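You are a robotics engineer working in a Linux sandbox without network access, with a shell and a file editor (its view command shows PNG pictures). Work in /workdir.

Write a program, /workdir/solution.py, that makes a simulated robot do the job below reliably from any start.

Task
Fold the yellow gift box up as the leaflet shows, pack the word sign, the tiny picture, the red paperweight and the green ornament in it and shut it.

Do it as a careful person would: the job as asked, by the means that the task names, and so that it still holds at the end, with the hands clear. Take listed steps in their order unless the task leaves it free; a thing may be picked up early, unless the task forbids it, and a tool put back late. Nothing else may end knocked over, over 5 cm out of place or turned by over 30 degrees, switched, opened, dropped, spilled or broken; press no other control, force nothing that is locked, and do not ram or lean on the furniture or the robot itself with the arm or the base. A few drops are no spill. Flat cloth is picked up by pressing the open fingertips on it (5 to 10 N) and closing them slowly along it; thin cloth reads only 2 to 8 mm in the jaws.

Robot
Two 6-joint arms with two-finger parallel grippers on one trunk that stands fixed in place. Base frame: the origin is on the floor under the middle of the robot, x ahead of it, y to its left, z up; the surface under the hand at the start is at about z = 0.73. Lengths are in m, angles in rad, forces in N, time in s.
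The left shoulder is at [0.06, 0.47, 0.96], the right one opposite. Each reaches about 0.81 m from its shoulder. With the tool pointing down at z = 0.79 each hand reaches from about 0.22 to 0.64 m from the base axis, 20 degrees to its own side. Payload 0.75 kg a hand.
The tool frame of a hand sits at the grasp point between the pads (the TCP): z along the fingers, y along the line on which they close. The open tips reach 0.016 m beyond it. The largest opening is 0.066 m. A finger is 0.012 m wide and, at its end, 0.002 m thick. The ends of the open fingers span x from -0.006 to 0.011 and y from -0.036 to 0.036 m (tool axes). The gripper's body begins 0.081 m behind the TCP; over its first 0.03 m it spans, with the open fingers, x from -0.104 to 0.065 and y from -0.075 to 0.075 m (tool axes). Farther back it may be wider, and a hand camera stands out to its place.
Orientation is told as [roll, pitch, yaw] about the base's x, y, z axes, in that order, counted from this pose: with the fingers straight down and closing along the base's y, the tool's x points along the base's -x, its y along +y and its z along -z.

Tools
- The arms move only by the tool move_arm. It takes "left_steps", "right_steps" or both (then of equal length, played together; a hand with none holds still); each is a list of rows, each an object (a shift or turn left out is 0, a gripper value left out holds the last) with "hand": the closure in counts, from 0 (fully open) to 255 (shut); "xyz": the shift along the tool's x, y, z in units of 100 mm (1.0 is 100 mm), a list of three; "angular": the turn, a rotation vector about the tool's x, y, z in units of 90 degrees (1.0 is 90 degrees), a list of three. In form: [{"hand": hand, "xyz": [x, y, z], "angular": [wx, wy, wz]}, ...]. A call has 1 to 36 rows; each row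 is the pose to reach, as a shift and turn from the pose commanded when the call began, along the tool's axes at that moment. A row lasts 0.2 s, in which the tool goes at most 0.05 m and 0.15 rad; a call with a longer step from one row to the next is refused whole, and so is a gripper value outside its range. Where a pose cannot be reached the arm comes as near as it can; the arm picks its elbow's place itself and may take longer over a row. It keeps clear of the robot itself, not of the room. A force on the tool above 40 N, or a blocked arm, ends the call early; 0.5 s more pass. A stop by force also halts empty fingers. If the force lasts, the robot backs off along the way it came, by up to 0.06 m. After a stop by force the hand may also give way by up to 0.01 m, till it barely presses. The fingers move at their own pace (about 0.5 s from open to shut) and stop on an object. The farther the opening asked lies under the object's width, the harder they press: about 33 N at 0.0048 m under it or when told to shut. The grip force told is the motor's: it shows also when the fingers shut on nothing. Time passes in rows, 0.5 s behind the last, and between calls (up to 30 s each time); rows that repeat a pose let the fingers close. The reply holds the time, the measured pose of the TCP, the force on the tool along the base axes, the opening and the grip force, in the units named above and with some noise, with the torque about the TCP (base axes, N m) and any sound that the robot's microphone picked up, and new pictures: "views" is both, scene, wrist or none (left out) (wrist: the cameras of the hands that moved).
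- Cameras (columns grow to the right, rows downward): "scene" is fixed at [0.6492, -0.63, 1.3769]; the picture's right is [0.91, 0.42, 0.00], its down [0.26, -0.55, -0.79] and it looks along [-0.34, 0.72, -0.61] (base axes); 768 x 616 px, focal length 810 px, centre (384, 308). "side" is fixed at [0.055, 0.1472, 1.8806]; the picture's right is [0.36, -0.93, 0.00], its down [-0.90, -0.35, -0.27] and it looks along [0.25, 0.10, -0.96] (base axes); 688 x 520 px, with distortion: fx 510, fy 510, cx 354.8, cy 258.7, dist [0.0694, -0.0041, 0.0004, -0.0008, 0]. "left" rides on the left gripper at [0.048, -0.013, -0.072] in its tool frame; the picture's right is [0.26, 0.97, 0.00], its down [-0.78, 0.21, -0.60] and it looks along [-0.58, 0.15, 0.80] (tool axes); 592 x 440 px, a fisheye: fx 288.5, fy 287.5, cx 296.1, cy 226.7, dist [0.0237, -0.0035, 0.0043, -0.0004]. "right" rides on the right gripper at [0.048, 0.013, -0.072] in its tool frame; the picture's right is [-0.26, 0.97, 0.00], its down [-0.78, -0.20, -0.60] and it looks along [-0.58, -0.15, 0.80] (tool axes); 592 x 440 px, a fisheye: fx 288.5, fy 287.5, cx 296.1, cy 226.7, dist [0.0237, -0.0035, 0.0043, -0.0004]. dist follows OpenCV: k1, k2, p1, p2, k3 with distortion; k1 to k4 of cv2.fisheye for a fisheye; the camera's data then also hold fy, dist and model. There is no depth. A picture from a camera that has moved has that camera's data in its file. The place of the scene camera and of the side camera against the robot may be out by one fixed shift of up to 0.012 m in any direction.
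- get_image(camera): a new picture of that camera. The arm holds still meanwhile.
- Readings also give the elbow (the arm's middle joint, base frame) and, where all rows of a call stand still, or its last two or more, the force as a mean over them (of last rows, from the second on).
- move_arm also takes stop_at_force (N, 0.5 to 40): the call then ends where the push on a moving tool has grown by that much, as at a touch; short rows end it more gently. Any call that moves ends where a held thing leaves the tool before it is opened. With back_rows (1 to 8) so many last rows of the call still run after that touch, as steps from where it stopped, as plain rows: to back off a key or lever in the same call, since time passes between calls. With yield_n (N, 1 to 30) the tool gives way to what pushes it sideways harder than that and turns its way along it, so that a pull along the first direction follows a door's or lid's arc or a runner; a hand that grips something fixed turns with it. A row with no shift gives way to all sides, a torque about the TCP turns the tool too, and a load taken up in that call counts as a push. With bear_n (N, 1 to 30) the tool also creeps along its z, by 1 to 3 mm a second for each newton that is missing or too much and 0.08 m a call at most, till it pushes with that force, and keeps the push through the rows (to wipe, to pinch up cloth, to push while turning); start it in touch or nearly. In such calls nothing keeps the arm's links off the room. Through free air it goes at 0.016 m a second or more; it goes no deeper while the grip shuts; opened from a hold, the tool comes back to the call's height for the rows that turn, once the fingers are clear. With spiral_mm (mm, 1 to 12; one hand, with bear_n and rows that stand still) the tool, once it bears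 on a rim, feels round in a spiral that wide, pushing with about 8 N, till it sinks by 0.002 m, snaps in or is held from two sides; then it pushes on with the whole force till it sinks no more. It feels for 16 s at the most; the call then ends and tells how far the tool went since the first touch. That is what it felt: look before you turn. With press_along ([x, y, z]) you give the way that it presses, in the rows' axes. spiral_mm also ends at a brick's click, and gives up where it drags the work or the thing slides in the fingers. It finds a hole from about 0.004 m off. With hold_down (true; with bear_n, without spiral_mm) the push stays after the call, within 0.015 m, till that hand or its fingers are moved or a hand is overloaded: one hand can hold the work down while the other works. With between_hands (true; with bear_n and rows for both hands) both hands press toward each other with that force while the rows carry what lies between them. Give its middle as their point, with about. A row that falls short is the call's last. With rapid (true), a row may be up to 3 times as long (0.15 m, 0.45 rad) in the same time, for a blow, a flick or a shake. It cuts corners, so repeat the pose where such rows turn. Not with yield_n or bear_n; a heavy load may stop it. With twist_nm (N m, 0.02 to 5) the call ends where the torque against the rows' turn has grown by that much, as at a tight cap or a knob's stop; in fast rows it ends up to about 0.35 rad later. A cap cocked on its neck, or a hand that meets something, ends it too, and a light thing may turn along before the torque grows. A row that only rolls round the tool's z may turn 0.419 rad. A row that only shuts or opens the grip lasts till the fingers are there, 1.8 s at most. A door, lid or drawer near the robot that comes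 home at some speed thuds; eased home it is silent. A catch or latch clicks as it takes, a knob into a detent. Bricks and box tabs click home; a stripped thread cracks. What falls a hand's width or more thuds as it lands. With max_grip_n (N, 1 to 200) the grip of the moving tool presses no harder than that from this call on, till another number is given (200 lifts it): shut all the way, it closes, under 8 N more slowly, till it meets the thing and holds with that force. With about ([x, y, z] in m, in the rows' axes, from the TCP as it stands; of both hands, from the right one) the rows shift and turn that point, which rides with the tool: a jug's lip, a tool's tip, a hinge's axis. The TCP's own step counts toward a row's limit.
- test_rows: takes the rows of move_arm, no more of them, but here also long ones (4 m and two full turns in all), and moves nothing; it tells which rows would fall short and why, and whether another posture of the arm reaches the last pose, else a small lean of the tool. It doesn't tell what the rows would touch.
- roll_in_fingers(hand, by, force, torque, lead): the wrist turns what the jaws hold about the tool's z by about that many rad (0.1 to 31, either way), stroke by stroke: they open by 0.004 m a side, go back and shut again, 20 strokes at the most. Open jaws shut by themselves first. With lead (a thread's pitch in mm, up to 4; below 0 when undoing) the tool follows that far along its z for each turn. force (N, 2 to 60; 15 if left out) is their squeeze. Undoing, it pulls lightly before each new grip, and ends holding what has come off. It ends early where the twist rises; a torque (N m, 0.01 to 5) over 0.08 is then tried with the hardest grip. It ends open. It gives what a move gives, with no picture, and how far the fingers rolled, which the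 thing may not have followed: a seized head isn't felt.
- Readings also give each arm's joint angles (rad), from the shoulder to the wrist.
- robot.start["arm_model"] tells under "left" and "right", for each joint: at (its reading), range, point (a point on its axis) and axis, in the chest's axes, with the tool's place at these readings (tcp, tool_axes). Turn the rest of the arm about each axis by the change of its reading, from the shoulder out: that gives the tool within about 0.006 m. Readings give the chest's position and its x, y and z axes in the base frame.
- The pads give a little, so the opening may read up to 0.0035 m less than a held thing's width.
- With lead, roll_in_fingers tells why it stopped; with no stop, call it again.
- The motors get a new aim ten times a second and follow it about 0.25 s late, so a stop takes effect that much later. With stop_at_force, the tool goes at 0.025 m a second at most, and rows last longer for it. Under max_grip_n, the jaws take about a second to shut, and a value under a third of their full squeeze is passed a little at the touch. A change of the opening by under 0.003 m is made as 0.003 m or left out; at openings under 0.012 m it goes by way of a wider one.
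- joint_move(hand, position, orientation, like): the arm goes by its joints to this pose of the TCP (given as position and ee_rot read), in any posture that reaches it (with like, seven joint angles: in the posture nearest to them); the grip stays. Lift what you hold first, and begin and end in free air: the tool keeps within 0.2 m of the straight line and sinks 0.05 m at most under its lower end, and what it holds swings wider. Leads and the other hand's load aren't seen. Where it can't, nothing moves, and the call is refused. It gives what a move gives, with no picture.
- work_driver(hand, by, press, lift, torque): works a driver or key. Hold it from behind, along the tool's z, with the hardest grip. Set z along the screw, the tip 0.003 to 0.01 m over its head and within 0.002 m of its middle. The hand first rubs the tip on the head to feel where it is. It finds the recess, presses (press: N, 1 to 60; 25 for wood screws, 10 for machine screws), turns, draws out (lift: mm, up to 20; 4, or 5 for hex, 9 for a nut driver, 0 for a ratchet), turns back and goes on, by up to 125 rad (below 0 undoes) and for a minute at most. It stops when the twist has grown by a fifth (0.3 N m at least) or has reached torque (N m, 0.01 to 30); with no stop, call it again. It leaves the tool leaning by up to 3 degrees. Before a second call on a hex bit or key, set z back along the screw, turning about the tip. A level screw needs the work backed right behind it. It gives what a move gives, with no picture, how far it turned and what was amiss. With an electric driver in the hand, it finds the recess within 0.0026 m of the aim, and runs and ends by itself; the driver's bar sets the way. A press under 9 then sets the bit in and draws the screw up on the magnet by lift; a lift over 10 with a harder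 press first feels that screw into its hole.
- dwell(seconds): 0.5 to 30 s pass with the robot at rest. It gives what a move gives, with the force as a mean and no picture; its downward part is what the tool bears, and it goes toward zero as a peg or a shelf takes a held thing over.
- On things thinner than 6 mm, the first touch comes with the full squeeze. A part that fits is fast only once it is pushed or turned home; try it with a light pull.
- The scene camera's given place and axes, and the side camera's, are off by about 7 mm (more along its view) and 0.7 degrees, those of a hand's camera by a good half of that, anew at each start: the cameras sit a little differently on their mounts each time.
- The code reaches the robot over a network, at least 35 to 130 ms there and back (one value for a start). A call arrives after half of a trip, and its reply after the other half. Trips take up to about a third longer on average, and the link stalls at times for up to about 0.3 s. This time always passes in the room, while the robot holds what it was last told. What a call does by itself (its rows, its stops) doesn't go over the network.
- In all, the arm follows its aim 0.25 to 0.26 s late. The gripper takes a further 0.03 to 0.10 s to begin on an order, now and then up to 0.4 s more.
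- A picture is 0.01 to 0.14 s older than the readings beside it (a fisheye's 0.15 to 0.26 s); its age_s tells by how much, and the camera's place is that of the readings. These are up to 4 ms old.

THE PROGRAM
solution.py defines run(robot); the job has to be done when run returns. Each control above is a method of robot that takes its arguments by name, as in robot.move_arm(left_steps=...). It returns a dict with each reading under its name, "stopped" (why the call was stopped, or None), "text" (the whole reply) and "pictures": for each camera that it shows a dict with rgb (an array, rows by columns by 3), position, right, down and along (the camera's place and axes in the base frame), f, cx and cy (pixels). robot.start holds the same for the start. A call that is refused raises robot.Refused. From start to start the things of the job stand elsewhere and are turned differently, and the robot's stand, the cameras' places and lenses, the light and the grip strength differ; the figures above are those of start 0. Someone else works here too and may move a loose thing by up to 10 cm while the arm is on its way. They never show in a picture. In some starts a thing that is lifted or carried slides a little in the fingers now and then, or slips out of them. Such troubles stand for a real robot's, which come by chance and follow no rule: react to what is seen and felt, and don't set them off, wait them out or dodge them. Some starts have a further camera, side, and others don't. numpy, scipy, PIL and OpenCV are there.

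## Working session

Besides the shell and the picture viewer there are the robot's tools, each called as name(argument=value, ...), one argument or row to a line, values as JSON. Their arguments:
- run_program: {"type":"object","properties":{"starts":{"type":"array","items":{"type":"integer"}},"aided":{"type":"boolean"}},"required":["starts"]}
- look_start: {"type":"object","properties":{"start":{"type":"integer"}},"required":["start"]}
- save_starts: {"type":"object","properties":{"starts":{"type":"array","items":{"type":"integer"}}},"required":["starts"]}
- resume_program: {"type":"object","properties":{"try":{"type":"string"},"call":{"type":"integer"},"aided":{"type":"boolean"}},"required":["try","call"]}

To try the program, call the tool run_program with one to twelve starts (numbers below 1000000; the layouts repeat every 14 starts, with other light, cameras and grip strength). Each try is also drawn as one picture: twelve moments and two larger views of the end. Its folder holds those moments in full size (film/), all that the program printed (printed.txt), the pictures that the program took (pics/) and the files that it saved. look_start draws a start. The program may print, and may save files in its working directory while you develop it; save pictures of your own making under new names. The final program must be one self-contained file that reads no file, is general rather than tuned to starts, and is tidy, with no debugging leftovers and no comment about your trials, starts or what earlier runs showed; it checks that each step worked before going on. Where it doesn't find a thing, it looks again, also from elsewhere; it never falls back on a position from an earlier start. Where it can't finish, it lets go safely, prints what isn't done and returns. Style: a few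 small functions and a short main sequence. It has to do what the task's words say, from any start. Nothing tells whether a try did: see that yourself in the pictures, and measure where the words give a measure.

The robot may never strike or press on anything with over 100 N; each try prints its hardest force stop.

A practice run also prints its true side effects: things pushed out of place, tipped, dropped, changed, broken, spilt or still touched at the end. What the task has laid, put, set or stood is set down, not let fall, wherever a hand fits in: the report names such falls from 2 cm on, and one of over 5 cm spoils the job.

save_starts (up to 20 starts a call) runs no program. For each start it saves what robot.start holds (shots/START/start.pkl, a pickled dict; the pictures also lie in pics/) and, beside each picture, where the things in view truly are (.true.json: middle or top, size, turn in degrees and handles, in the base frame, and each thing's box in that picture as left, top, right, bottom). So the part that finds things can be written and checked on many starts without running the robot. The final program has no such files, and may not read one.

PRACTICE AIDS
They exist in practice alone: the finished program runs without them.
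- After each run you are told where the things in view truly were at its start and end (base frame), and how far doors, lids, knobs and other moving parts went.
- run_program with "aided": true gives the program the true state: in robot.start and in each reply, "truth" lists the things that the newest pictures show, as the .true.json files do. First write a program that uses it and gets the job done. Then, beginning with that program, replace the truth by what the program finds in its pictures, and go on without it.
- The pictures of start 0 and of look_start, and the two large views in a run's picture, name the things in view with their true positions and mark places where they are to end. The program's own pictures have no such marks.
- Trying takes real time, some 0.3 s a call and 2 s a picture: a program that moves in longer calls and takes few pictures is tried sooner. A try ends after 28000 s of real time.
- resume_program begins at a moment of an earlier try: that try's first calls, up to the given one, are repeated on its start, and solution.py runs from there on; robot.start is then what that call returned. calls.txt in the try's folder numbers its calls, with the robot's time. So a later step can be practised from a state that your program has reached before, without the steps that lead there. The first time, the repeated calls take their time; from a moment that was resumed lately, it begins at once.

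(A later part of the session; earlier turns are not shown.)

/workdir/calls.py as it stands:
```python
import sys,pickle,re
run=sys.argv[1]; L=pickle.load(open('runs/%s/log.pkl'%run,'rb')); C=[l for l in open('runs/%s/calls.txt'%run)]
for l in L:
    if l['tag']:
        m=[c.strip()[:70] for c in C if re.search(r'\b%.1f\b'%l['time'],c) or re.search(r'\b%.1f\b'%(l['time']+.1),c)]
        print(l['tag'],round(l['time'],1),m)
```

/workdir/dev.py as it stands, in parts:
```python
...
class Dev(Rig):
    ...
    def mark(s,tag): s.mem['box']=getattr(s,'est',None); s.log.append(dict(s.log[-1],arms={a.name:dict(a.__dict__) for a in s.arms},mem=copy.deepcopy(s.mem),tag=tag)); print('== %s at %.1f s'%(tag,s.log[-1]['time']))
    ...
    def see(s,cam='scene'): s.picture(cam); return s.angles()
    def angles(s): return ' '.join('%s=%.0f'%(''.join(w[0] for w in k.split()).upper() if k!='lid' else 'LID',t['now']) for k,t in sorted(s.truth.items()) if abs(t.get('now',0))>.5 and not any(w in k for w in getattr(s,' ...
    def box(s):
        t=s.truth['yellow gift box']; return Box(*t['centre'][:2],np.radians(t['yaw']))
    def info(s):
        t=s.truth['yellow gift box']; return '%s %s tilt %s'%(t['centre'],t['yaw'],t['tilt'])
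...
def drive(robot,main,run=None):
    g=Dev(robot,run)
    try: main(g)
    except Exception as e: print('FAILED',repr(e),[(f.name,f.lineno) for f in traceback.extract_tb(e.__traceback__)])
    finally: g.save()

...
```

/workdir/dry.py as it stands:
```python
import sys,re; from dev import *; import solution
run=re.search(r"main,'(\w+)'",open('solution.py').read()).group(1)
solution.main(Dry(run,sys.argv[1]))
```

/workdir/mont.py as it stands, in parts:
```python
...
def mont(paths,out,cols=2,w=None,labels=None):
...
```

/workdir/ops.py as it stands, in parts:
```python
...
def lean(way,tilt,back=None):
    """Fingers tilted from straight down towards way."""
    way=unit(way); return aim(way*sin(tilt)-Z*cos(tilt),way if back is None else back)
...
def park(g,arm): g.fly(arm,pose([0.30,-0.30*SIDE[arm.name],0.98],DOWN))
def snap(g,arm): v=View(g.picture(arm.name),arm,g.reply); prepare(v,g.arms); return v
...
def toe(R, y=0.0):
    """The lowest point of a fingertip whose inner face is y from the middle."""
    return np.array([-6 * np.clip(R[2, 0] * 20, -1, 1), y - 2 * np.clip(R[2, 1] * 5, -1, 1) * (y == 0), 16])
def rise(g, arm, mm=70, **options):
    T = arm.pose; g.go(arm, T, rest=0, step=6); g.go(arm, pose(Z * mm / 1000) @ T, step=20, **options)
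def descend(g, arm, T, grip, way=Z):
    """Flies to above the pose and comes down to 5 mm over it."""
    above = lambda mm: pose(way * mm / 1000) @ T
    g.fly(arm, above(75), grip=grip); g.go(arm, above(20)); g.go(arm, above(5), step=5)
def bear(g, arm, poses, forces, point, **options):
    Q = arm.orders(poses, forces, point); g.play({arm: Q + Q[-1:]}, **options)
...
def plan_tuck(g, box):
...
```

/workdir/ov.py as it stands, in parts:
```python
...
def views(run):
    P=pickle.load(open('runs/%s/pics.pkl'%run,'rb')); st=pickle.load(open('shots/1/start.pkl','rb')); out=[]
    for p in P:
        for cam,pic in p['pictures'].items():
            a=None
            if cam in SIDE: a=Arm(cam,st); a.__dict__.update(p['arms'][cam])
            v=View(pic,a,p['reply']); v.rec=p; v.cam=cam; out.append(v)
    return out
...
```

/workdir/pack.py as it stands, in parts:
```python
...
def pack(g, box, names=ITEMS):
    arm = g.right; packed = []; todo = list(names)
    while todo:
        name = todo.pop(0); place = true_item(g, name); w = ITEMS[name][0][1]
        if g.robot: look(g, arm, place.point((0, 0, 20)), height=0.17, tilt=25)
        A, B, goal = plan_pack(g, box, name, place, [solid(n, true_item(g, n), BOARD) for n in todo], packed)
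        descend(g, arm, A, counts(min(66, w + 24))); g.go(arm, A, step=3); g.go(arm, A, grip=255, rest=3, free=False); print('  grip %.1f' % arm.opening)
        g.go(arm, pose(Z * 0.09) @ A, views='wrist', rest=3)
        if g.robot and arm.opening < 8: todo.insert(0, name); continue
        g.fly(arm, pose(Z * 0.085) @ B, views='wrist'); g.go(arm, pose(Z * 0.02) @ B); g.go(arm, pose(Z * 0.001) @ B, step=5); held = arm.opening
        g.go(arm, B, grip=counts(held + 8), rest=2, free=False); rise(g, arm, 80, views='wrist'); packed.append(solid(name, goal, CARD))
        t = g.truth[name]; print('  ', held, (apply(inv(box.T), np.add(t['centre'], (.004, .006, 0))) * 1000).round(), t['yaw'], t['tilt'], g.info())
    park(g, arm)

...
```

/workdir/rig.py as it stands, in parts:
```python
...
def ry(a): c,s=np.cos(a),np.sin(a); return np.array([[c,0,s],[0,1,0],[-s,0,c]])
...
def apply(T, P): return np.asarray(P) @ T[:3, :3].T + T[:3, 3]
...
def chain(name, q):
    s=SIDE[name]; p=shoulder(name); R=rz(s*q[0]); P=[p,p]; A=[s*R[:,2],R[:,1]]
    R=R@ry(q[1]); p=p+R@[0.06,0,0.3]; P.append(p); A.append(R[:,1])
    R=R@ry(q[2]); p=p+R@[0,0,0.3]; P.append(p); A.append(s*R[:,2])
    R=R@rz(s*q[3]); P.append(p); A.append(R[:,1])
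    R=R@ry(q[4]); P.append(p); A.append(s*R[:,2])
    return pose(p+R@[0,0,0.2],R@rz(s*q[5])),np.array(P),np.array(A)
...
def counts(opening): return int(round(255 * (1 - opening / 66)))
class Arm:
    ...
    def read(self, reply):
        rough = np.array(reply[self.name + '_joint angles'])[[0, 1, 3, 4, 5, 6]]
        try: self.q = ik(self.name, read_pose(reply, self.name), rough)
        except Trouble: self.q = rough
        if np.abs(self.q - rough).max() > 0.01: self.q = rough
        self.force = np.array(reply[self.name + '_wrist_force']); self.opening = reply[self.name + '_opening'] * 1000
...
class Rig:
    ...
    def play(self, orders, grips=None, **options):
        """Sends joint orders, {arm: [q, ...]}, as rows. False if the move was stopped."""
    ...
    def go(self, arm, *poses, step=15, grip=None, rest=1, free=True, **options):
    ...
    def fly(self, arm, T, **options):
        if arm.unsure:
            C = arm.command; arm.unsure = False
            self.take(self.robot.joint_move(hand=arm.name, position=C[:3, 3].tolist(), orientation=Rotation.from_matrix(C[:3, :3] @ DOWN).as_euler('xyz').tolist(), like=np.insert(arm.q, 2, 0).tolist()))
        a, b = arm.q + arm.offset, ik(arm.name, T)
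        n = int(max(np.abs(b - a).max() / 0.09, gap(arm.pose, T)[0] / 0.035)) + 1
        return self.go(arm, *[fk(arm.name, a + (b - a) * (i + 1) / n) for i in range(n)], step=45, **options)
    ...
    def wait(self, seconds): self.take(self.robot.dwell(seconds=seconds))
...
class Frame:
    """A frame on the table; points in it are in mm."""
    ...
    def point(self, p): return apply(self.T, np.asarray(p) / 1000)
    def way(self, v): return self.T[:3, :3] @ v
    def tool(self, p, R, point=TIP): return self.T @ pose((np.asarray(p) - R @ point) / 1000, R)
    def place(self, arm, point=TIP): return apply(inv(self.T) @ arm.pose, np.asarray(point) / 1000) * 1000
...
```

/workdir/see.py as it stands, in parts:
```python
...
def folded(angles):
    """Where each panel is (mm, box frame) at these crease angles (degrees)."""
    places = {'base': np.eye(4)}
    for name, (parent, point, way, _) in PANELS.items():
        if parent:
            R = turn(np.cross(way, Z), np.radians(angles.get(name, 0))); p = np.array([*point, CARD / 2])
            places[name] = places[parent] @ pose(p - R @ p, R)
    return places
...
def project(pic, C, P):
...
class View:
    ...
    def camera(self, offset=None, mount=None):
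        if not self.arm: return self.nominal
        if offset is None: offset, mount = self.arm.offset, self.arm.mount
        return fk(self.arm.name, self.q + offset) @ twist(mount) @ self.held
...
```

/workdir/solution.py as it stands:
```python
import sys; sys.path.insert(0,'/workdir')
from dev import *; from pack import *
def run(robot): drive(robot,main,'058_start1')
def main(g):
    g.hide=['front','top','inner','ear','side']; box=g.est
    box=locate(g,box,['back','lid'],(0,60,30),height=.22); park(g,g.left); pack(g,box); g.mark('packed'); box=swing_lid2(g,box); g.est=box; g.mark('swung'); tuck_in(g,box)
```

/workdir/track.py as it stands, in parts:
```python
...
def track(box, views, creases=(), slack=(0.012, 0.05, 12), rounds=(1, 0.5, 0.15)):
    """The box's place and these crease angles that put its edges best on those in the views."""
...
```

resume_program(
  try="runs/058_start1",
  call=575,
  aided=true,
)

```text
start 1: the program ran to its end; ended at 1854 s after 127 calls; force stops 0; side effects: gift sign on the floor; gift box lid is still touched; gift sign was dropped, not set down; word sign was let fall 95 cm into its place; picture: runs/065_start1/film.png
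truly, at the start (base frame, m): yellow gift box middle [0.292, 0.093, 0.731], turned -47.0 degrees; word sign middle [0.559, -0.056, 0.75], turned -60.0 degrees; yellow gift box inside top [0.293, 0.094, 0.733], turned -47.0 degrees; tiny picture middle [0.596, -0.151, 0.748], turned -74.0 degrees; red paperweight middle [0.466, -0.092, 0.751], turned -52.0 degrees; green ornament middle [0.504, -0.179, 0.75], turned -86.0 degrees; yellow gift box back wall middle [0.358, 0.154, 0.731], turned to -0.0 degrees (shut 90.0, open 0.0); yellow gift box right back ear middle [0.429, 0.076, 0.731], turned to 0.0 degrees (shut 90.0, open 0.0); yellow gift box right side middle [0.363, 0.015, 0.731], turned to 0.0 degrees (shut 90.0, open 0.0); yellow gift box left back ear middle [0.287, 0.231, 0.731], turned to 0.0 degrees (shut 90.0, open 0.0); yellow gift box lid middle [0.421, 0.211, 0.731], turned to -0.0 degrees (shut 90.0, open 0.0); yellow gift box left side middle [0.221, 0.17, 0.731], turned to 0.0 degrees (shut 90.0, open 0.0); yellow gift box right front ear middle [0.296, -0.046, 0.731], turned to 0.0 degrees (shut 90.0, open 0.0); yellow gift box front wall middle [0.225, 0.032, 0.731], turned to -0.0 degrees (shut 90.0, open 0.0); yellow gift box right lid wing middle [0.488, 0.143, 0.731], turned to 0.0 degrees (shut 90.0, open 0.0); yellow gift box left lid wing middle [0.358, 0.283, 0.731], turned to 0.0 degrees (shut 90.0, open 0.0)
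truly, at the end (base frame, m): yellow gift box middle [0.288, 0.047, 0.731], turned -46.0 degrees; word sign middle [0.255, -0.33, 0.011], turned 124.0 degrees; yellow gift box inside top [0.289, 0.048, 0.733], turned -46.0 degrees; tiny picture middle [0.267, 0.102, 0.742], turned 44.0 degrees; red paperweight middle [0.34, 0.021, 0.745], turned -45.0 degrees; green ornament middle [0.307, 0.06, 0.744], turned -47.0 degrees; yellow gift box lid flap middle [0.321, 0.079, 0.891], turned to 78.6 degrees (shut 90.0, open 0.0); yellow gift box right lid wing middle [0.387, 0.034, 0.827], turned to 102.4 degrees (shut 90.0, open 0.0); yellow gift box lid middle [0.343, 0.1, 0.828], turned to 45.8 degrees (shut 90.0, open 0.0); yellow gift box right back ear middle [0.38, 0.049, 0.75], turned to 88.9 degrees (shut 90.0, open 0.0); yellow gift box left lid wing middle [0.276, 0.147, 0.827], turned to 90.8 degrees (shut 90.0, open 0.0); yellow gift box right side middle [0.348, -0.014, 0.751], turned to 91.7 degrees (shut 90.0, open 0.0); yellow gift box back wall middle [0.346, 0.103, 0.748], turned to 57.6 degrees (shut 90.0, open 0.0); yellow gift box wall top middle [0.24, -0.001, 0.771], turned to 86.0 degrees (shut 90.0, open 0.0); yellow gift box inner wall middle [0.243, 0.002, 0.752], turned to 92.9 degrees (shut 90.0, open 0.0); yellow gift box left back ear middle [0.292, 0.14, 0.751], turned to 88.2 degrees (shut 90.0, open 0.0)
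truly, parts that move: yellow gift box back wall turns from 90 (shut) to 0 (open) degrees: -0 at the start, -0 to 90.8 on the way, 57.6 at the end; yellow gift box right back ear turns from 90 (shut) to 0 (open) degrees: 0 at the start, 0 to 94.6 on the way, 88.9 at the end; yellow gift box right side turns from 90 (shut) to 0 (open) degrees: 0 at the start, 0 to 91.8 on the way, 91.7 at the end; yellow gift box left back ear turns from 90 (shut) to 0 (open) degrees: 0 at the start, 0 to 92.8 on the way, 88.2 at the end; yellow gift box lid turns from 90 (shut) to 0 (open) degrees: -0 at the start, -3.2 to 76 on the way, 45.8 at the end; yellow gift box left side turns from 90 (shut) to 0 (open) degrees: 0 at the start, 0 to 89.1 on the way, 89 at the end; yellow gift box right front ear turns from 90 (shut) to 0 (open) degrees: 0 at the start, 0 to 89.5 on the way, 89.5 at the end; yellow gift box front wall turns from 90 (shut) to 0 (open) degrees: -0 at the start, -0 to 90.4 on the way, 89.2 at the end
restored 592 1541.9 1541.9 station
  seen 0.3164 0.0783 -42.2 {'back': 4, 'lid': 2} (945 0.83) true [0.312, 0.073, 0.731] -43.0 tilt 0 BW=6 LLW=95 LID=-3 LF=73 RLW=103
  plan tiny picture 14.870758619726061 (20, 20.0, (270, 0), np.float64(13.973416927023692), (0, 12))
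  grip 51.0
   51.0 [-53.  23.  12.] 47.0 0 [0.312, 0.073, 0.731] -43.0 tilt 0
  plan red paperweight 17.4 (0, 20.0, (0, 0), 14.0, (0, 12))
  grip 34.5
   34.5 [54. 16. 15.] -43.0 0 [0.312, 0.073, 0.731] -43.0 tilt 0
  plan green ornament 17.4 (0, 20.0, (0, 0), 14.0, (0, 12))
  grip 44.1
   44.1 [ 3. 21. 14.] -44.0 0 [0.312, 0.073, 0.731] -43.0 tilt 0
  plan word sign 9.911397969588524 (0, 8.5, (0, 23), np.float64(8.237634517807749), (180, 0))
  grip 22.6
   16.8 [  1. -33.  91.] 137.0 0 [0.311, 0.072, 0.731] -43.0 tilt 0
== packed at 1711.8 s
  plan 24 left (-40, 45, 0) hold ('front', (52, -97), 0, 1, 35)
   >> 1717s heard: thud
  grip 8.7
  seen 0.3159 0.0767 -41.6 {'back': 5, 'lid': 1} (950 0.77) true [0.311, 0.071, 0.731] -43.0 tilt 0 BW=7 LLW=95 LID=-3 LF=73 RLW=103
BW=7 LLW=95 LID=32 LF=73 RLW=103 [0.315, 0.07, 0.731] -45.0 tilt 0
BW=7 LLW=95 LID=31 LF=73 RLW=103 [0.313, 0.069, 0.731] -44.0 tilt 0
BW=91 LLW=95 LID=31 LF=73 RLW=103 [0.313, 0.069, 0.731] -44.0 tilt 0
BW=91 LLW=95 LID=60 LF=72 RLW=103 [0.314, 0.07, 0.731] -43.0 tilt 0
== swung at 1771.2 s
  plan 23 right (35, 6, 20) hold (45, 30, 0)
seen 0.3193524861771124 0.07696145471507376 -42.22599603046714 61.60072978608368 0.8021015624789131 [0.314, 0.07, 0.731] -43.0 tilt 0 BW=91 LLW=95 LID=60 LF=72 RLW=103
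  plan 23 right (35, 6, 20) hold (45, 30, 0)
on BW=91 LLW=95 LID=69 LF=72 RLW=103 [0.314, 0.07, 0.731] -43.0 tilt 0 [ 34. -84.  68.] [-37.  12.  78.]
backed BW=91 LLW=95 LID=71 LF=72 RLW=103 [0.314, 0.07, 0.731] -44.0 tilt 0 [ 34. -85.  66.] [34. 80. 25.]
pushed BW=84 LLW=95 LID=76 LF=124 RLW=103 [0.308, 0.062, 0.731] -43.0 tilt 0 [ 37. -54.  59.] [33. 67. 26.]
in BW=83 LLW=95 LID=72 LF=132 RLW=103 [0.301, 0.053, 0.733] -42.0 tilt 1 [ 41. -50.  52.] [31. 60. 26.]
let go BW=84 LLW=94 LID=60 LF=113 RLW=103 [0.292, 0.048, 0.731] -43.0 tilt 0 [ 37. -65.  67.] [-166.  153.  233.]
pressed BW=75 LLW=91 LID=64 LF=130 RLW=103 [0.296, 0.054, 0.731] -42.0 tilt 0 [ 35. -34.  53.] [-167.  153.  234.]
off BW=60 LLW=91 LID=46 LF=79 RLW=102 [0.288, 0.047, 0.731] -46.0 tilt 0 [ 34. -35. 118.] [-167.  153.  234.]
later BW=58 LLW=91 LID=46 LF=79 RLW=102 [0.288, 0.047, 0.731] -46.0 tilt 0 [ 35. -32. 129.] [-168.  153.  235.]
```

```bash
cd /workdir; python3 - <<'E'
s=open('pack.py').read()
s=s.replace("grip=counts(held + 8)","grip=counts(w + 9)")
s+='''
class Strut:
    """A fingertip that keeps its place along one direction by pushing as hard as that takes."""
    def __init__(self, arm, point, way, most=14): self.arm, self.point, self.way, self.most, self.force = arm, np.array(point), way, most, 0.0
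    def orders(self, T, extra=0, rows=3):
        self.T = T; return self.arm.orders([T] * rows, [self.way * self.force + extra] * rows, self.point)
    def learn(self):
        _, P, A = chain(self.arm.name, self.arm.q); p = self.point / 1000; lever = np.cross(A, apply(self.arm.pose, p) - P) @ self.way
        self.lag = (apply(self.T, p) - apply(self.arm.pose, p)) @ self.way
        self.force = np.clip(self.force + 0.8 * self.lag / (lever ** 2 / STIFFNESS).sum(), 0, self.most)
def tuck_in(g, box):
    arm, (at, x, _), other, R, _ = plan_tuck(g, box); tip = (0, -33 * np.sign(at(0, 0)[:3, 1] @ box.way(Y)), 16)
    def tell_(t=''): g.see(arm.name); g.see(); print(t, g.angles(), g.info(), box.place(arm, tip).round(), box.place(other, toe(R)).round())
    g.fly(arm, at(-84, 140), grip=0, rest=2)
    if g.robot: box = track(box, [snap(g, arm)], ['lid']); assert box.share>.6; print('seen',box.x,box.y,np.degrees(box.yaw),box.angles['lid'],box.share,g.info(),g.angles())
    arm, (at, x, _), other, R, _ = plan_tuck(g, box)
    g.go(arm, at(-84, 95)); g.go(arm, at(-84, 66), step=5, free=False); rise(g, other)
    back = lambda y: box.tool((x, y, 28), R, toe(R)); descend(g, other, back(92), 255); g.go(other, back(92), back(75), step=5, free=False); tell_('backed'); g.mark('backed')
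    push, stay = Strut(arm, tip, box.way(Y)), Strut(other, toe(R), box.way(-Y))
    def both(y, z, press):
        g.play({arm: push.orders(at(y, z), -Z * press), other: stay.orders(back(72))}); push.learn(); stay.learn()
        print('  (%d %d) F %.1f %.1f lag %.1f %.1f z %.1f' % (y, z, push.force, stay.force, push.lag * 1000, stay.lag * 1000, box.place(arm, tip)[2]))
    for y in (-79, -74, -70, -67, -64, -61, -58, -56, -56): both(y, np.interp(y, (-84, -56), (62, 54)), 2)
    tell_('pushed')
    for z in (51, 48, 46, 46): both(-57, z, 4)
    tell_('in')
    for y, z, t in ((-61, 46, 0.5), (-66, 47, 0.3), (-72, 48, 0), (-78, 49, 0)):
        push.force *= t; stay.force *= t; both(y, z, 4)
    tell_('let go'); bear(g, arm, [at(-78, z) for z in (46, 43, 40, 37, 35, 35)], [-Z * f for f in (4, 5, 6, 8, 10, 12)], TIP); g.wait(5); tell_('pressed')
    g.go(other, back(92), step=8, free=False); rise(g, other); park(g, other); rise(g, arm); tell_('off'); g.wait(30); tell_('later')
'''
open('pack.py','w').write(s)
E
time python3 dry.py station | grep -E 'plan|!!|Trouble|Error'
```

```text
  plan tiny picture 13.998034753602678 (20, 20.0, (270, 0), np.float64(13.180031594184253), (0, 12))
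  plan red paperweight 17.4 (0, 20.0, (0, 0), 14.0, (0, 12))
  plan green ornament 17.4 (0, 20.0, (0, 0), 14.0, (0, 12))
  plan word sign 9.911397969587824 (0, 8.5, (0, 23), np.float64(8.237634517807113), (0, 0))
  plan 24 left (-40, 45, 0) hold ('front', (52, -97), 0, 1, 35)
  plan 23 right (35, 6, 20) hold (45, 30, 0)
  plan 23 right (35, 6, 20) hold (45, 30, 0)
real	0m3.315s
user	0m3.155s
sys	0m0.132s
```

resume_program(
  try="runs/058_start1",
  call=575,
  aided=true,
)

```text
start 1: the program ran to its end; ended at 1846 s after 135 calls; force stops 0; side effects: gift box lid is still touched; picture: runs/066_start1/film.png
truly, at the start (base frame, m): yellow gift box middle [0.292, 0.093, 0.731], turned -47.0 degrees; word sign middle [0.559, -0.056, 0.75], turned -60.0 degrees; yellow gift box inside top [0.293, 0.094, 0.733], turned -47.0 degrees; tiny picture middle [0.596, -0.151, 0.748], turned -74.0 degrees; red paperweight middle [0.466, -0.092, 0.751], turned -52.0 degrees; green ornament middle [0.504, -0.179, 0.75], turned -86.0 degrees; yellow gift box back wall middle [0.358, 0.154, 0.731], turned to -0.0 degrees (shut 90.0, open 0.0); yellow gift box right back ear middle [0.429, 0.076, 0.731], turned to 0.0 degrees (shut 90.0, open 0.0); yellow gift box right side middle [0.363, 0.015, 0.731], turned to 0.0 degrees (shut 90.0, open 0.0); yellow gift box left back ear middle [0.287, 0.231, 0.731], turned to 0.0 degrees (shut 90.0, open 0.0); yellow gift box lid middle [0.421, 0.211, 0.731], turned to -0.0 degrees (shut 90.0, open 0.0); yellow gift box left side middle [0.221, 0.17, 0.731], turned to 0.0 degrees (shut 90.0, open 0.0); yellow gift box right front ear middle [0.296, -0.046, 0.731], turned to 0.0 degrees (shut 90.0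, open 0.0); yellow gift box front wall middle [0.225, 0.032, 0.731], turned to -0.0 degrees (shut 90.0, open 0.0); yellow gift box right lid wing middle [0.488, 0.143, 0.731], turned to 0.0 degrees (shut 90.0, open 0.0); yellow gift box left lid wing middle [0.358, 0.283, 0.731], turned to 0.0 degrees (shut 90.0, open 0.0)
truly, at the end (base frame, m): yellow gift box middle [0.304, 0.057, 0.731], turned -44.0 degrees; word sign middle [0.285, 0.04, 0.744], turned -44.0 degrees; yellow gift box inside top [0.305, 0.058, 0.733], turned -44.0 degrees; tiny picture middle [0.284, 0.105, 0.742], turned 46.0 degrees; red paperweight middle [0.355, 0.029, 0.745], turned -44.0 degrees; green ornament middle [0.322, 0.07, 0.744], turned -45.0 degrees; yellow gift box lid flap middle [0.298, 0.051, 0.867], turned to 73.0 degrees (shut 90.0, open 0.0); yellow gift box right lid wing middle [0.383, 0.027, 0.814], turned to 102.9 degrees (shut 90.0, open 0.0); yellow gift box lid middle [0.335, 0.09, 0.82], turned to 58.6 degrees (shut 90.0, open 0.0); yellow gift box wall top middle [0.257, 0.008, 0.771], turned to 85.9 degrees (shut 90.0, open 0.0); yellow gift box right side middle [0.365, -0.001, 0.751], turned to 91.7 degrees (shut 90.0, open 0.0); yellow gift box inner wall middle [0.26, 0.011, 0.752], turned to 93.0 degrees (shut 90.0, open 0.0); yellow gift box front wall middle [0.255, 0.006, 0.751], turned to 89.2 degrees (shut 90.0, open 0.0); yellow gift box left lid wing middle [0.268, 0.136, 0.813], turned to 94.7 degrees (shut 90.0, open 0.0); yellow gift box right back ear middle [0.396, 0.063, 0.75], turned to 89.3 degrees (shut 90.0, open 0.0); yellow gift box back wall middle [0.358, 0.114, 0.75], turned to 68.6 degrees (shut 90.0, open 0.0)
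truly, parts that move: yellow gift box back wall turns from 90 (shut) to 0 (open) degrees: -0 at the start, -0 to 90.8 on the way, 68.6 at the end; yellow gift box right back ear turns from 90 (shut) to 0 (open) degrees: 0 at the start, 0 to 94.6 on the way, 89.3 at the end; yellow gift box right side turns from 90 (shut) to 0 (open) degrees: 0 at the start, 0 to 91.8 on the way, 91.7 at the end; yellow gift box left back ear turns from 90 (shut) to 0 (open) degrees: 0 at the start, 0 to 92.8 on the way, 90.1 at the end; yellow gift box lid turns from 90 (shut) to 0 (open) degrees: -0 at the start, -3.2 to 80.8 on the way, 58.6 at the end; yellow gift box left side turns from 90 (shut) to 0 (open) degrees: 0 at the start, 0 to 89.1 on the way, 89 at the end; yellow gift box right front ear turns from 90 (shut) to 0 (open) degrees: 0 at the start, 0 to 89.5 on the way, 89.5 at the end; yellow gift box front wall turns from 90 (shut) to 0 (open) degrees: -0 at the start, -0 to 90.1 on the way, 89.2 at the end
)
  grip 44.1
   44.1 [ 3. 22. 14.] -44.0 0 [0.312, 0.072, 0.731] -43.0 tilt 0
  plan word sign 9.911397969588547 (0, 8.5, (0, 23), np.float64(8.23763451780777), (0, 0))
  grip 23.5
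   16.8 [ -2. -35.  14.] -42.0 0 [0.307, 0.067, 0.731] -42.0 tilt 0
== packed at 1693.0 s
  plan 24 left (-40, 45, 0) hold ('front', (52, -97), 0, 1, 35)
  grip 8.7
  seen 0.3138 0.0770 -40.2 {'back': 7, 'lid': 0} (951 0.77) true [0.309, 0.07, 0.731] -41.0 tilt 0 BW=8 LLW=95 LID=-3 LF=73 RLW=103
BW=8 LLW=95 LID=32 LF=73 RLW=103 [0.314, 0.07, 0.731] -44.0 tilt 0
BW=8 LLW=95 LID=32 LF=73 RLW=103 [0.313, 0.07, 0.731] -44.0 tilt 0
BW=91 LLW=95 LID=32 LF=73 RLW=103 [0.313, 0.07, 0.731] -44.0 tilt 0
BW=91 LLW=95 LID=59 LF=72 RLW=103 [0.314, 0.069, 0.731] -43.0 tilt 0
== swung at 1753.0 s
  plan 23 right (35, 6, 20) hold (45, 30, 0)
seen 0.3193849575564245 0.0765947344342548 -41.61548601060701 60.82768202934872 0.8270273039233178 [0.314, 0.069, 0.731] -43.0 tilt 0 BW=91 LLW=95 LID=59 LF=72 RLW=103
  plan 23 right (35, 6, 20) hold (45, 30, 0)
backed BW=91 LLW=95 LID=71 LF=72 RLW=103 [0.314, 0.07, 0.731] -43.0 tilt 0 [ 35. -85.  65.] [36. 78. 28.]
== backed at 1770.8 s
  (-79 60) F 0.7 1.3 lag 1.0 6.0 z 60.0
  (-74 59) F 1.1 1.7 lag 0.5 2.0 z 57.6
  (-70 58) F 1.7 2.1 lag 0.9 1.9 z 57.1
  (-67 57) F 2.3 2.5 lag 0.8 1.7 z 56.8
  (-64 56) F 2.9 2.9 lag 0.8 1.6 z 55.3
  (-61 55) F 3.2 3.2 lag 0.4 1.6 z 54.6
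  (-58 54) F 4.0 3.5 lag 1.1 1.6 z 53.0
  (-56 54) F 5.1 3.9 lag 1.4 1.7 z 52.6
  (-56 54) F 5.8 4.3 lag 1.0 1.8 z 52.8
pushed BW=90 LLW=95 LID=74 LF=114 RLW=103 [0.312, 0.067, 0.731] -44.0 tilt 0 [ 36. -57.  53.] [35. 74. 29.]
  (-57 51) F 5.3 4.8 lag -0.7 2.3 z 50.3
  (-57 48) F 4.8 5.3 lag -0.8 2.3 z 50.2
  (-57 46) F 3.5 5.8 lag -1.7 2.4 z 49.8
  (-57 46) F 2.2 6.3 lag -1.8 2.6 z 49.7
in BW=89 LLW=95 LID=76 LF=118 RLW=103 [0.312, 0.067, 0.731] -44.0 tilt 0 [ 36. -55.  50.] [35. 75. 30.]
  (-61 46) F 0.0 3.0 lag -2.4 -0.6 z 49.8
  (-66 47) F 0.0 0.2 lag -2.7 -3.3 z 50.1
  (-72 48) F 0.0 0.0 lag -3.1 -1.9 z 50.3
  (-78 49) F 0.0 0.0 lag -2.9 -1.8 z 50.6
let go BW=91 LLW=95 LID=73 LF=112 RLW=103 [0.302, 0.053, 0.731] -44.0 tilt 0 [ 38. -75.  51.] [34. 70. 31.]
pressed BW=85 LLW=95 LID=80 LF=112 RLW=103 [0.302, 0.054, 0.731] -44.0 tilt 0 [ 39. -71.  48.] [35. 71. 31.]
off BW=71 LLW=95 LID=59 LF=73 RLW=103 [0.304, 0.057, 0.731] -44.0 tilt 0 [ 39. -71. 118.] [-169.  151.  234.]
later BW=69 LLW=95 LID=59 LF=73 RLW=103 [0.304, 0.057, 0.731] -44.0 tilt 0 [ 39. -68. 125.] [-170.  151.  235.]
```

```bash
cd /workdir && python3 calls.py 066_start1 | tail -3; python3 - <<'E'
import cv2,glob,mont
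F=sorted(glob.glob('runs/066_start1/pics/*.png'),key=lambda f:int(f.split('/')[-1].split('_')[0]))[-14:-4]
ims=[]
for f in F:
    im=cv2.imread(f)
    ims.append(im[190:400,250:530] if 'scene' in f else im)
mont.mont(ims,'pics/m.png',4,480,[f.split('/')[-1] for f in F])
E
```

```text
packed 1693.0 ['636 1693.0 s move_arm']
swung 1753.0 ['659 1753.0 s move_arm', '660 1753.1 s get_image']
backed 1770.8 ['670 1770.8 s move_arm', '671 1770.9 s get_image']
```

View /workdir/pics/m.png

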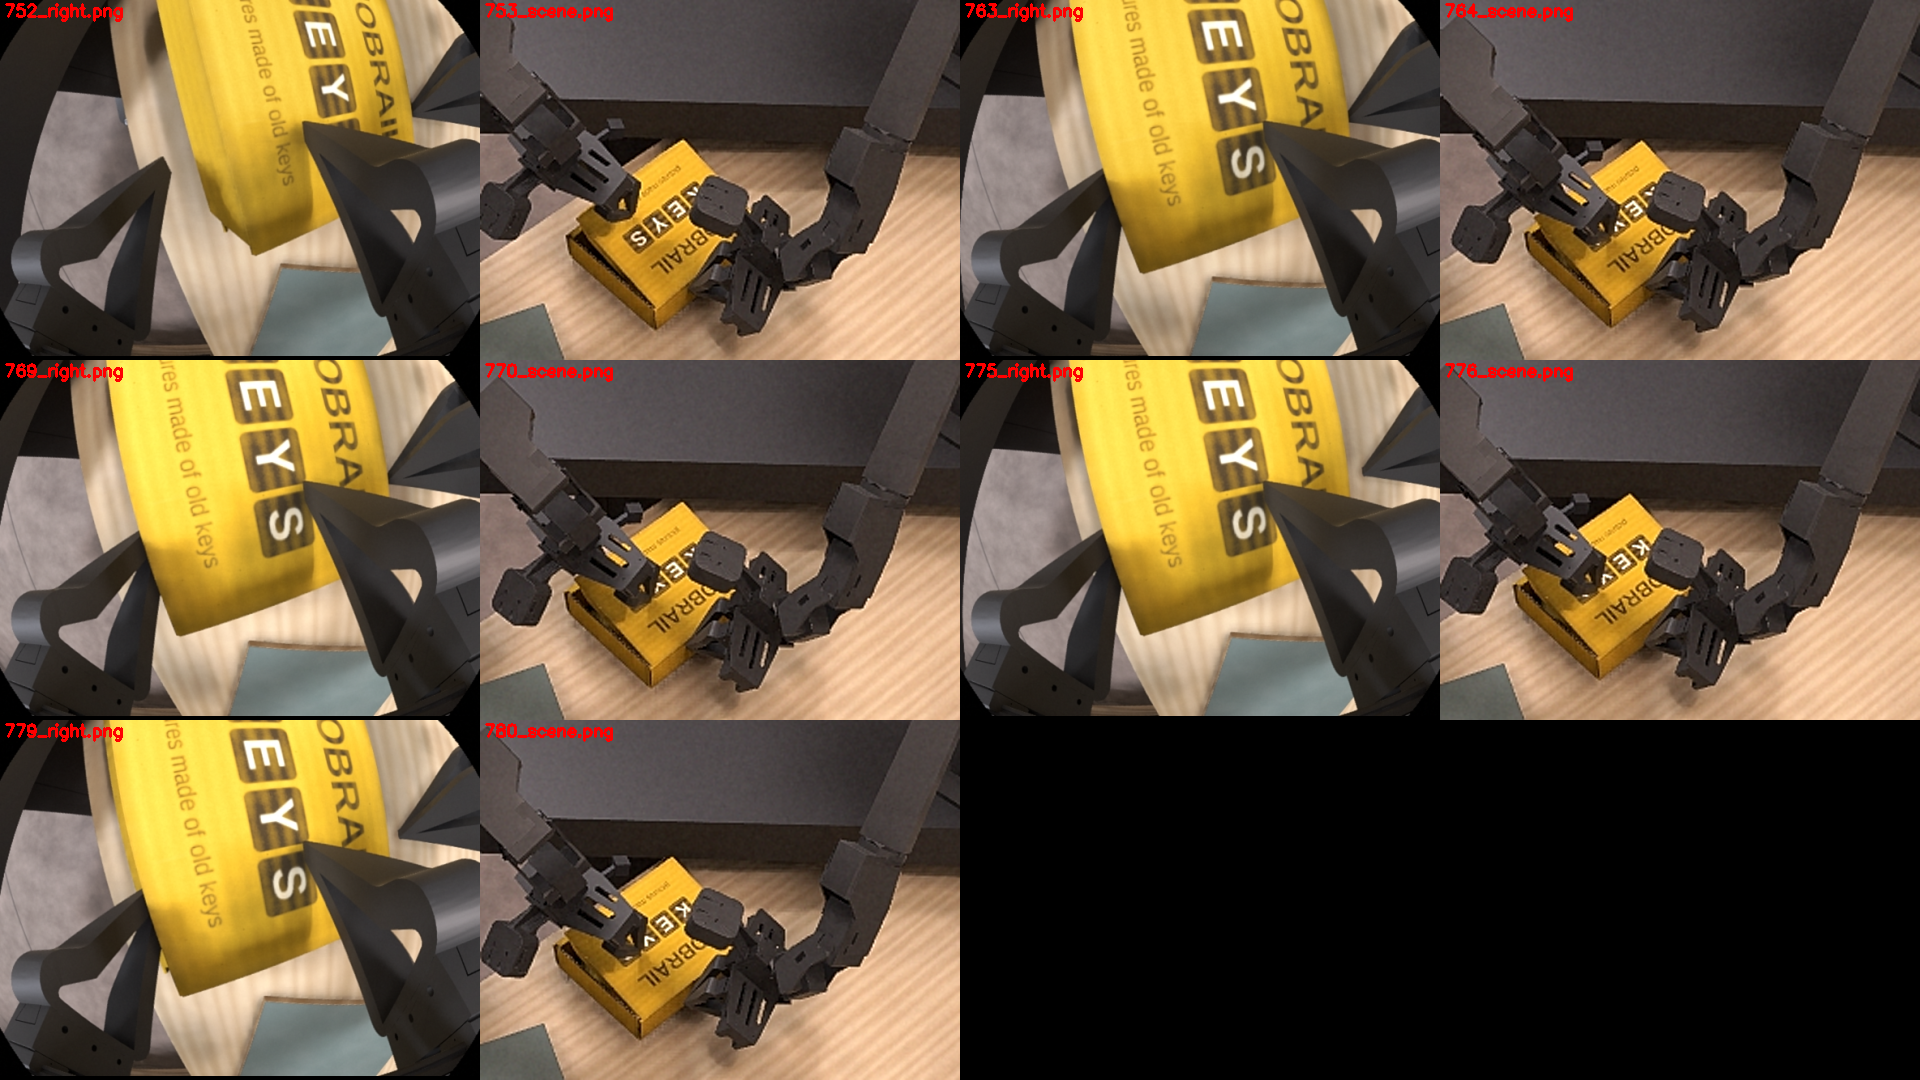

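```bash
cd /workdir; cat >> pack.py <<'E'
def on_tuck(lid, tuck, r=16): return apply(folded({'back': 90, 'lid': lid, 'tuck': tuck})['tuck'], (0, 241 + r, 0))[1:]
def tuck_in(g, box):
    arm, (_, x, (_, _, cant)), other, R, _ = plan_tuck(g, box); tip = (0, -33 * np.sign(lean(Y, 0, X)[1, 1]), 16)
    at = lambda y, z, tilt: box.tool((x, y, z + 2), lean(Y, tilt, X) @ ry(np.radians(cant)), tip)
    def tell_(t=''): g.see(arm.name); g.see(); print(t, g.angles(), g.info(), box.place(arm, tip).round(), box.place(other, toe(R)).round())
    g.fly(arm, at(-84, 140, 6), grip=0, rest=2)
    if g.robot: box = track(box, [snap(g, arm)], ['lid']); assert box.share>.6
    g.go(arm, at(-78, 95, 2)); g.go(arm, at(-78, 70, 2), step=5, free=False); rise(g, other)
    back = lambda y: box.tool((x, y, 28), R, toe(R)); descend(g, other, back(92), 255); g.go(other, back(92), back(73), step=5, free=False); tell_('backed'); g.mark('backed')
    push, stay = Strut(arm, tip, box.way(Y)), Strut(other, toe(R), box.way(-Y))
    def both(y, z, tilt, press):
        g.play({arm: push.orders(at(y, z, tilt), -Z * press), other: stay.orders(back(73))}); push.learn(); stay.learn()
        print('  (%d %d) F %.1f %.1f lag %.1f %.1f z %.1f' % (y, z, push.force, stay.force, push.lag * 1000, stay.lag * 1000, box.place(arm, tip)[2] - 2))
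    both(-71, 68, 2, 1)
    for t, tilt in ((70, 2), (77, 2), (84, 3), (90, 4), (96, 6), (101, 8), (101, 10)): both(*on_tuck(72, t), tilt, 1)
    tell_('pushed')
    for l in (74, 76, 78, 80, 81): both(*on_tuck(l, 101), 10 - (l - 72) / 3, 2)
    tell_('in')
    y, z = on_tuck(81, 101)
    for d, tilt, t in ((0, 3, 1), (3, 3, 0.5), (6, 2, 0), (8, 0, 0)):
        push.force *= t; stay.force *= t; both(y - d, z, tilt, 3)
    tell_('let go'); rear = (0, -tip[1], 16); down = [box.tool((x, y + 58, h), lean(Y, tilt, X) @ ry(np.radians(cant)), rear) for h, tilt in ((48, -3), (46, -6), (44, -8), (43, -8), (43, -8))]
    bear(g, arm, down, [-Z * f for f in (4, 6, 8, 10, 12)], rear); g.wait(5); tell_('pressed')
    g.go(other, back(92), step=8, free=False); rise(g, other); park(g, other); rise(g, arm); tell_('off'); g.wait(30); tell_('later')
E
cat > solution.py <<'E'
import sys; sys.path.insert(0,'/workdir')
from dev import *; from pack import *
def run(robot): drive(robot,main,'066_start1')
def main(g):
    g.hide=['front','top','inner','ear','side']; box=g.est
    tuck_in(g,box)
E
time python3 dry.py swung | grep -E 'plan|!!|Trouble|Error| F '
```

```text
  plan 23 right (35, 6, 20) hold (45, 30, 0)
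  (-71 68) F 0.0 0.0 lag -0.0 -0.0 z 68.0
  (-65 69) F 0.0 0.0 lag -0.0 -0.0 z 69.5
  (-63 68) F 0.0 0.0 lag 0.0 -0.0 z 68.2
  (-62 67) F 0.0 0.0 lag 0.0 -0.0 z 67.2
  (-60 66) F 0.0 0.0 lag -0.0 -0.0 z 66.4
  (-59 65) F 0.0 0.0 lag 0.0 -0.0 z 65.8
  (-57 65) F 0.0 0.0 lag -0.0 -0.0 z 65.5
  (-57 65) F 0.0 0.0 lag -0.0 -0.0 z 65.5
  (-58 60) F 0.0 0.0 lag 0.0 -0.0 z 61.0
  (-59 56) F 0.0 0.0 lag 0.0 -0.0 z 56.5
  (-59 51) F 0.0 0.0 lag 0.0 -0.0 z 51.9
  (-59 47) F 0.0 0.0 lag -0.0 -0.0 z 47.4
  (-60 45) F 0.0 0.0 lag -0.0 -0.0 z 45.1
  (-60 45) F 0.0 0.0 lag -0.0 -0.0 z 45.1
  (-63 45) F 0.0 0.0 lag 0.0 -0.0 z 45.1
  (-66 45) F 0.0 0.0 lag -0.0 -0.0 z 45.1
  (-68 45) F 0.0 0.0 lag -0.0 -0.0 z 45.1
real	0m1.172s
user	0m1.144s
sys	0m0.087s
```

resume_program(
  try="runs/066_start1",
  call=660,
  aided=true,
)

```text
start 1: the program ran to its end; ended at 1846 s after 50 calls; force stops 0; side effects: gift box lid is still touched; picture: runs/067_start1/film.png
truly, at the start (base frame, m): yellow gift box middle [0.292, 0.093, 0.731], turned -47.0 degrees; word sign middle [0.559, -0.056, 0.75], turned -60.0 degrees; yellow gift box inside top [0.293, 0.094, 0.733], turned -47.0 degrees; tiny picture middle [0.596, -0.151, 0.748], turned -74.0 degrees; red paperweight middle [0.466, -0.092, 0.751], turned -52.0 degrees; green ornament middle [0.504, -0.179, 0.75], turned -86.0 degrees; yellow gift box back wall middle [0.358, 0.154, 0.731], turned to -0.0 degrees (shut 90.0, open 0.0); yellow gift box right back ear middle [0.429, 0.076, 0.731], turned to 0.0 degrees (shut 90.0, open 0.0); yellow gift box right side middle [0.363, 0.015, 0.731], turned to 0.0 degrees (shut 90.0, open 0.0); yellow gift box left back ear middle [0.287, 0.231, 0.731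], turned to 0.0 degrees (shut 90.0, open 0.0); yellow gift box lid middle [0.421, 0.211, 0.731], turned to -0.0 degrees (shut 90.0, open 0.0); yellow gift box left side middle [0.221, 0.17, 0.731], turned to 0.0 degrees (shut 90.0, open 0.0); yellow gift box right front ear middle [0.296, -0.046, 0.731], turned to 0.0 degrees (shut 90.0, open 0.0); yellow gift box front wall middle [0.225, 0.032, 0.731], turned to -0.0 degrees (shut 90.0, open 0.0); yellow gift box right lid wing middle [0.488, 0.143, 0.731], turned to 0.0 degrees (shut 90.0, open 0.0); yellow gift box left lid wing middle [0.358, 0.283, 0.731], turned to 0.0 degrees (shut 90.0, open 0.0)
truly, at the end (base frame, m): yellow gift box middle [0.307, 0.062, 0.731], turned -44.0 degrees; word sign middle [0.288, 0.047, 0.744], turned -42.0 degrees; yellow gift box inside top [0.309, 0.064, 0.733], turned -44.0 degrees; tiny picture middle [0.284, 0.115, 0.742], turned 46.0 degrees; red paperweight middle [0.358, 0.036, 0.745], turned -44.0 degrees; green ornament middle [0.325, 0.074, 0.744], turned -46.0 degrees; yellow gift box lid flap middle [0.308, 0.063, 0.875], turned to 73.0 degrees (shut 90.0, open 0.0); yellow gift box right lid wing middle [0.389, 0.034, 0.818], turned to 102.9 degrees (shut 90.0, open 0.0); yellow gift box lid middle [0.342, 0.098, 0.823], turned to 53.8 degrees (shut 90.0, open 0.0); yellow gift box wall top middle [0.26, 0.014, 0.771], turned to 85.9 degrees (shut 90.0, open 0.0); yellow gift box right side middle [0.368, 0.003, 0.751], turned to 91.7 degrees (shut 90.0, open 0.0); yellow gift box left lid wing middle [0.276, 0.144, 0.818], turned to 94.5 degrees (shut 90.0, open 0.0); yellow gift box inner wall middle [0.263, 0.017, 0.752], turned to 93.0 degrees (shut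 90.0, open 0.0); yellow gift box front wall middle [0.258, 0.012, 0.751], turned to 89.2 degrees (shut 90.0, open 0.0); yellow gift box right back ear middle [0.399, 0.067, 0.75], turned to 90.1 degrees (shut 90.0, open 0.0); yellow gift box back wall middle [0.362, 0.118, 0.75], turned to 68.4 degrees (shut 90.0, open 0.0)
truly, parts that move: yellow gift box back wall turns from 90 (shut) to 0 (open) degrees: -0 at the start, -0 to 90.8 on the way, 68.4 at the end; yellow gift box right back ear turns from 90 (shut) to 0 (open) degrees: 0 at the start, 0 to 94.6 on the way, 90.1 at the end; yellow gift box right side turns from 90 (shut) to 0 (open) degrees: 0 at the start, 0 to 91.8 on the way, 91.7 at the end; yellow gift box left back ear turns from 90 (shut) to 0 (open) degrees: 0 at the start, 0 to 92.9 on the way, 91.9 at the end; yellow gift box lid turns from 90 (shut) to 0 (open) degrees: -0 at the start, -3 to 76.9 on the way, 53.8 at the end; yellow gift box left side turns from 90 (shut) to 0 (open) degrees: 0 at the start, 0 to 89.1 on the way, 89 at the end; yellow gift box right front ear turns from 90 (shut) to 0 (open) degrees: 0 at the start, 0 to 0 on the way, 0 at the end; yellow gift box front wall turns from 90 (shut) to 0 (open) degrees: -0 at the start, -0 to 90.2 on the way, 89.2 at the end
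restored 679 1753.0 1753.1 swung
  plan 23 right (35, 6, 20) hold (45, 30, 0)
backed BW=91 LLW=95 LID=69 LF=72 RLW=103 [0.313, 0.07, 0.731] -43.0 tilt 0 [ 35. -78.  72.] [35. 78. 27.]
== backed at 1770.8 s
  (-71 68) F 0.1 1.1 lag 0.1 5.2 z 68.1
  (-65 69) F 0.9 2.2 lag 1.0 4.9 z 68.8
  (-63 68) F 1.4 2.6 lag 0.7 2.0 z 67.9
  (-62 67) F 1.9 3.0 lag 0.6 1.7 z 67.3
  (-60 66) F 2.4 3.1 lag 0.6 0.5 z 66.8
  (-59 65) F 2.2 3.2 lag -0.2 0.4 z 66.7
  (-57 65) F 2.2 3.3 lag 0.0 0.3 z 65.5
  (-57 65) F 2.2 3.3 lag 0.0 0.0 z 65.8
pushed BW=91 LLW=95 LID=65 LF=108 RLW=103 [0.31, 0.066, 0.731] -43.0 tilt 0 [ 35. -58.  68.] [35. 73. 29.]
  (-58 60) F 2.9 3.3 lag 0.8 -0.0 z 60.6
  (-59 56) F 3.1 3.2 lag 0.3 -0.1 z 56.0
  (-59 51) F 3.2 3.2 lag 0.1 -0.2 z 51.6
  (-59 47) F 2.3 3.2 lag -1.1 -0.1 z 48.7
  (-60 45) F 1.5 3.1 lag -1.2 -0.2 z 48.1
in BW=90 LLW=95 LID=74 LF=111 RLW=103 [0.31, 0.066, 0.731] -43.0 tilt 0 [ 35. -59.  50.] [35. 73. 30.]
  (-60 45) F 0.0 3.6 lag -3.0 2.1 z 51.3
  (-63 45) F 0.0 1.8 lag -3.3 -0.0 z 51.6
  (-66 45) F 0.0 0.0 lag -6.1 -0.1 z 51.8
  (-68 45) F 0.0 0.0 lag -8.0 -0.0 z 53.4
let go BW=91 LLW=95 LID=74 LF=112 RLW=103 [0.31, 0.066, 0.731] -43.0 tilt 0 [ 36. -60.  55.] [35. 73. 29.]
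pressed BW=87 LLW=95 LID=73 LF=116 RLW=103 [0.31, 0.066, 0.731] -43.0 tilt 0 [ 38. -56.  67.] [35. 75. 30.]
off BW=71 LLW=94 LID=54 LF=73 RLW=103 [0.307, 0.062, 0.731] -44.0 tilt 0 [ 38. -55. 136.] [-168.  152.  234.]
later BW=68 LLW=94 LID=54 LF=73 RLW=103 [0.307, 0.062, 0.731] -44.0 tilt 0 [ 39. -53. 144.] [-170.  152.  234.]
```

```bash
cd /workdir; cat > t4.py <<'E'
from ov import *
V=[v for v in views('063_start1') if v.cam=='right']
def rect(v,c,z,yaw,half=55,k=4):
    u=np.arange(-half,half,1/k); a,b=np.meshgrid(u,-u); P=Frame(c[0],c[1],yaw).point(np.stack([a,b,a*0+z],-1)); uv=project(v.pic,v.camera(),P).astype(np.float32)
    im=cv2.remap(v.pic['rgb'][:,:,::-1].copy(),uv[...,0],uv[...,1],cv2.INTER_CUBIC)
    for t in range(-50,51,10): cv2.line(im,((t+half)*k,0),((t+half)*k,8),(255,0,255)); cv2.line(im,(0,(t+half)*k),(8,(t+half)*k),(255,0,255))
    return im
ims=[]
for i,n,z in ((6,'red paperweight',33),(6,'word sign',31),(5,'green ornament',21),(0,'tiny picture',28),(4,'tiny picture',22),(14,'green ornament',15),(18,'word sign',25),(15,'word sign',31)):
    t=V[i].rec['truth'][n]; ims.append(rect(V[i],np.add(t['centre'][:2],(.004,.006)),z,np.radians(t['yaw']+1.5)))
mont.mont(ims,'pics/m.png',4,440)
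E
python3 t4.py
```

```text
Traceback (most recent call last):
  File "/workdir/t4.py", line 10, in <module>
    t=V[i].rec['truth'][n]; ims.append(rect(V[i],np.add(t['centre'][:2],(.004,.006)),z,np.radians(t['yaw']+1.5)))
      ~^^^
IndexError: list index out of range
```

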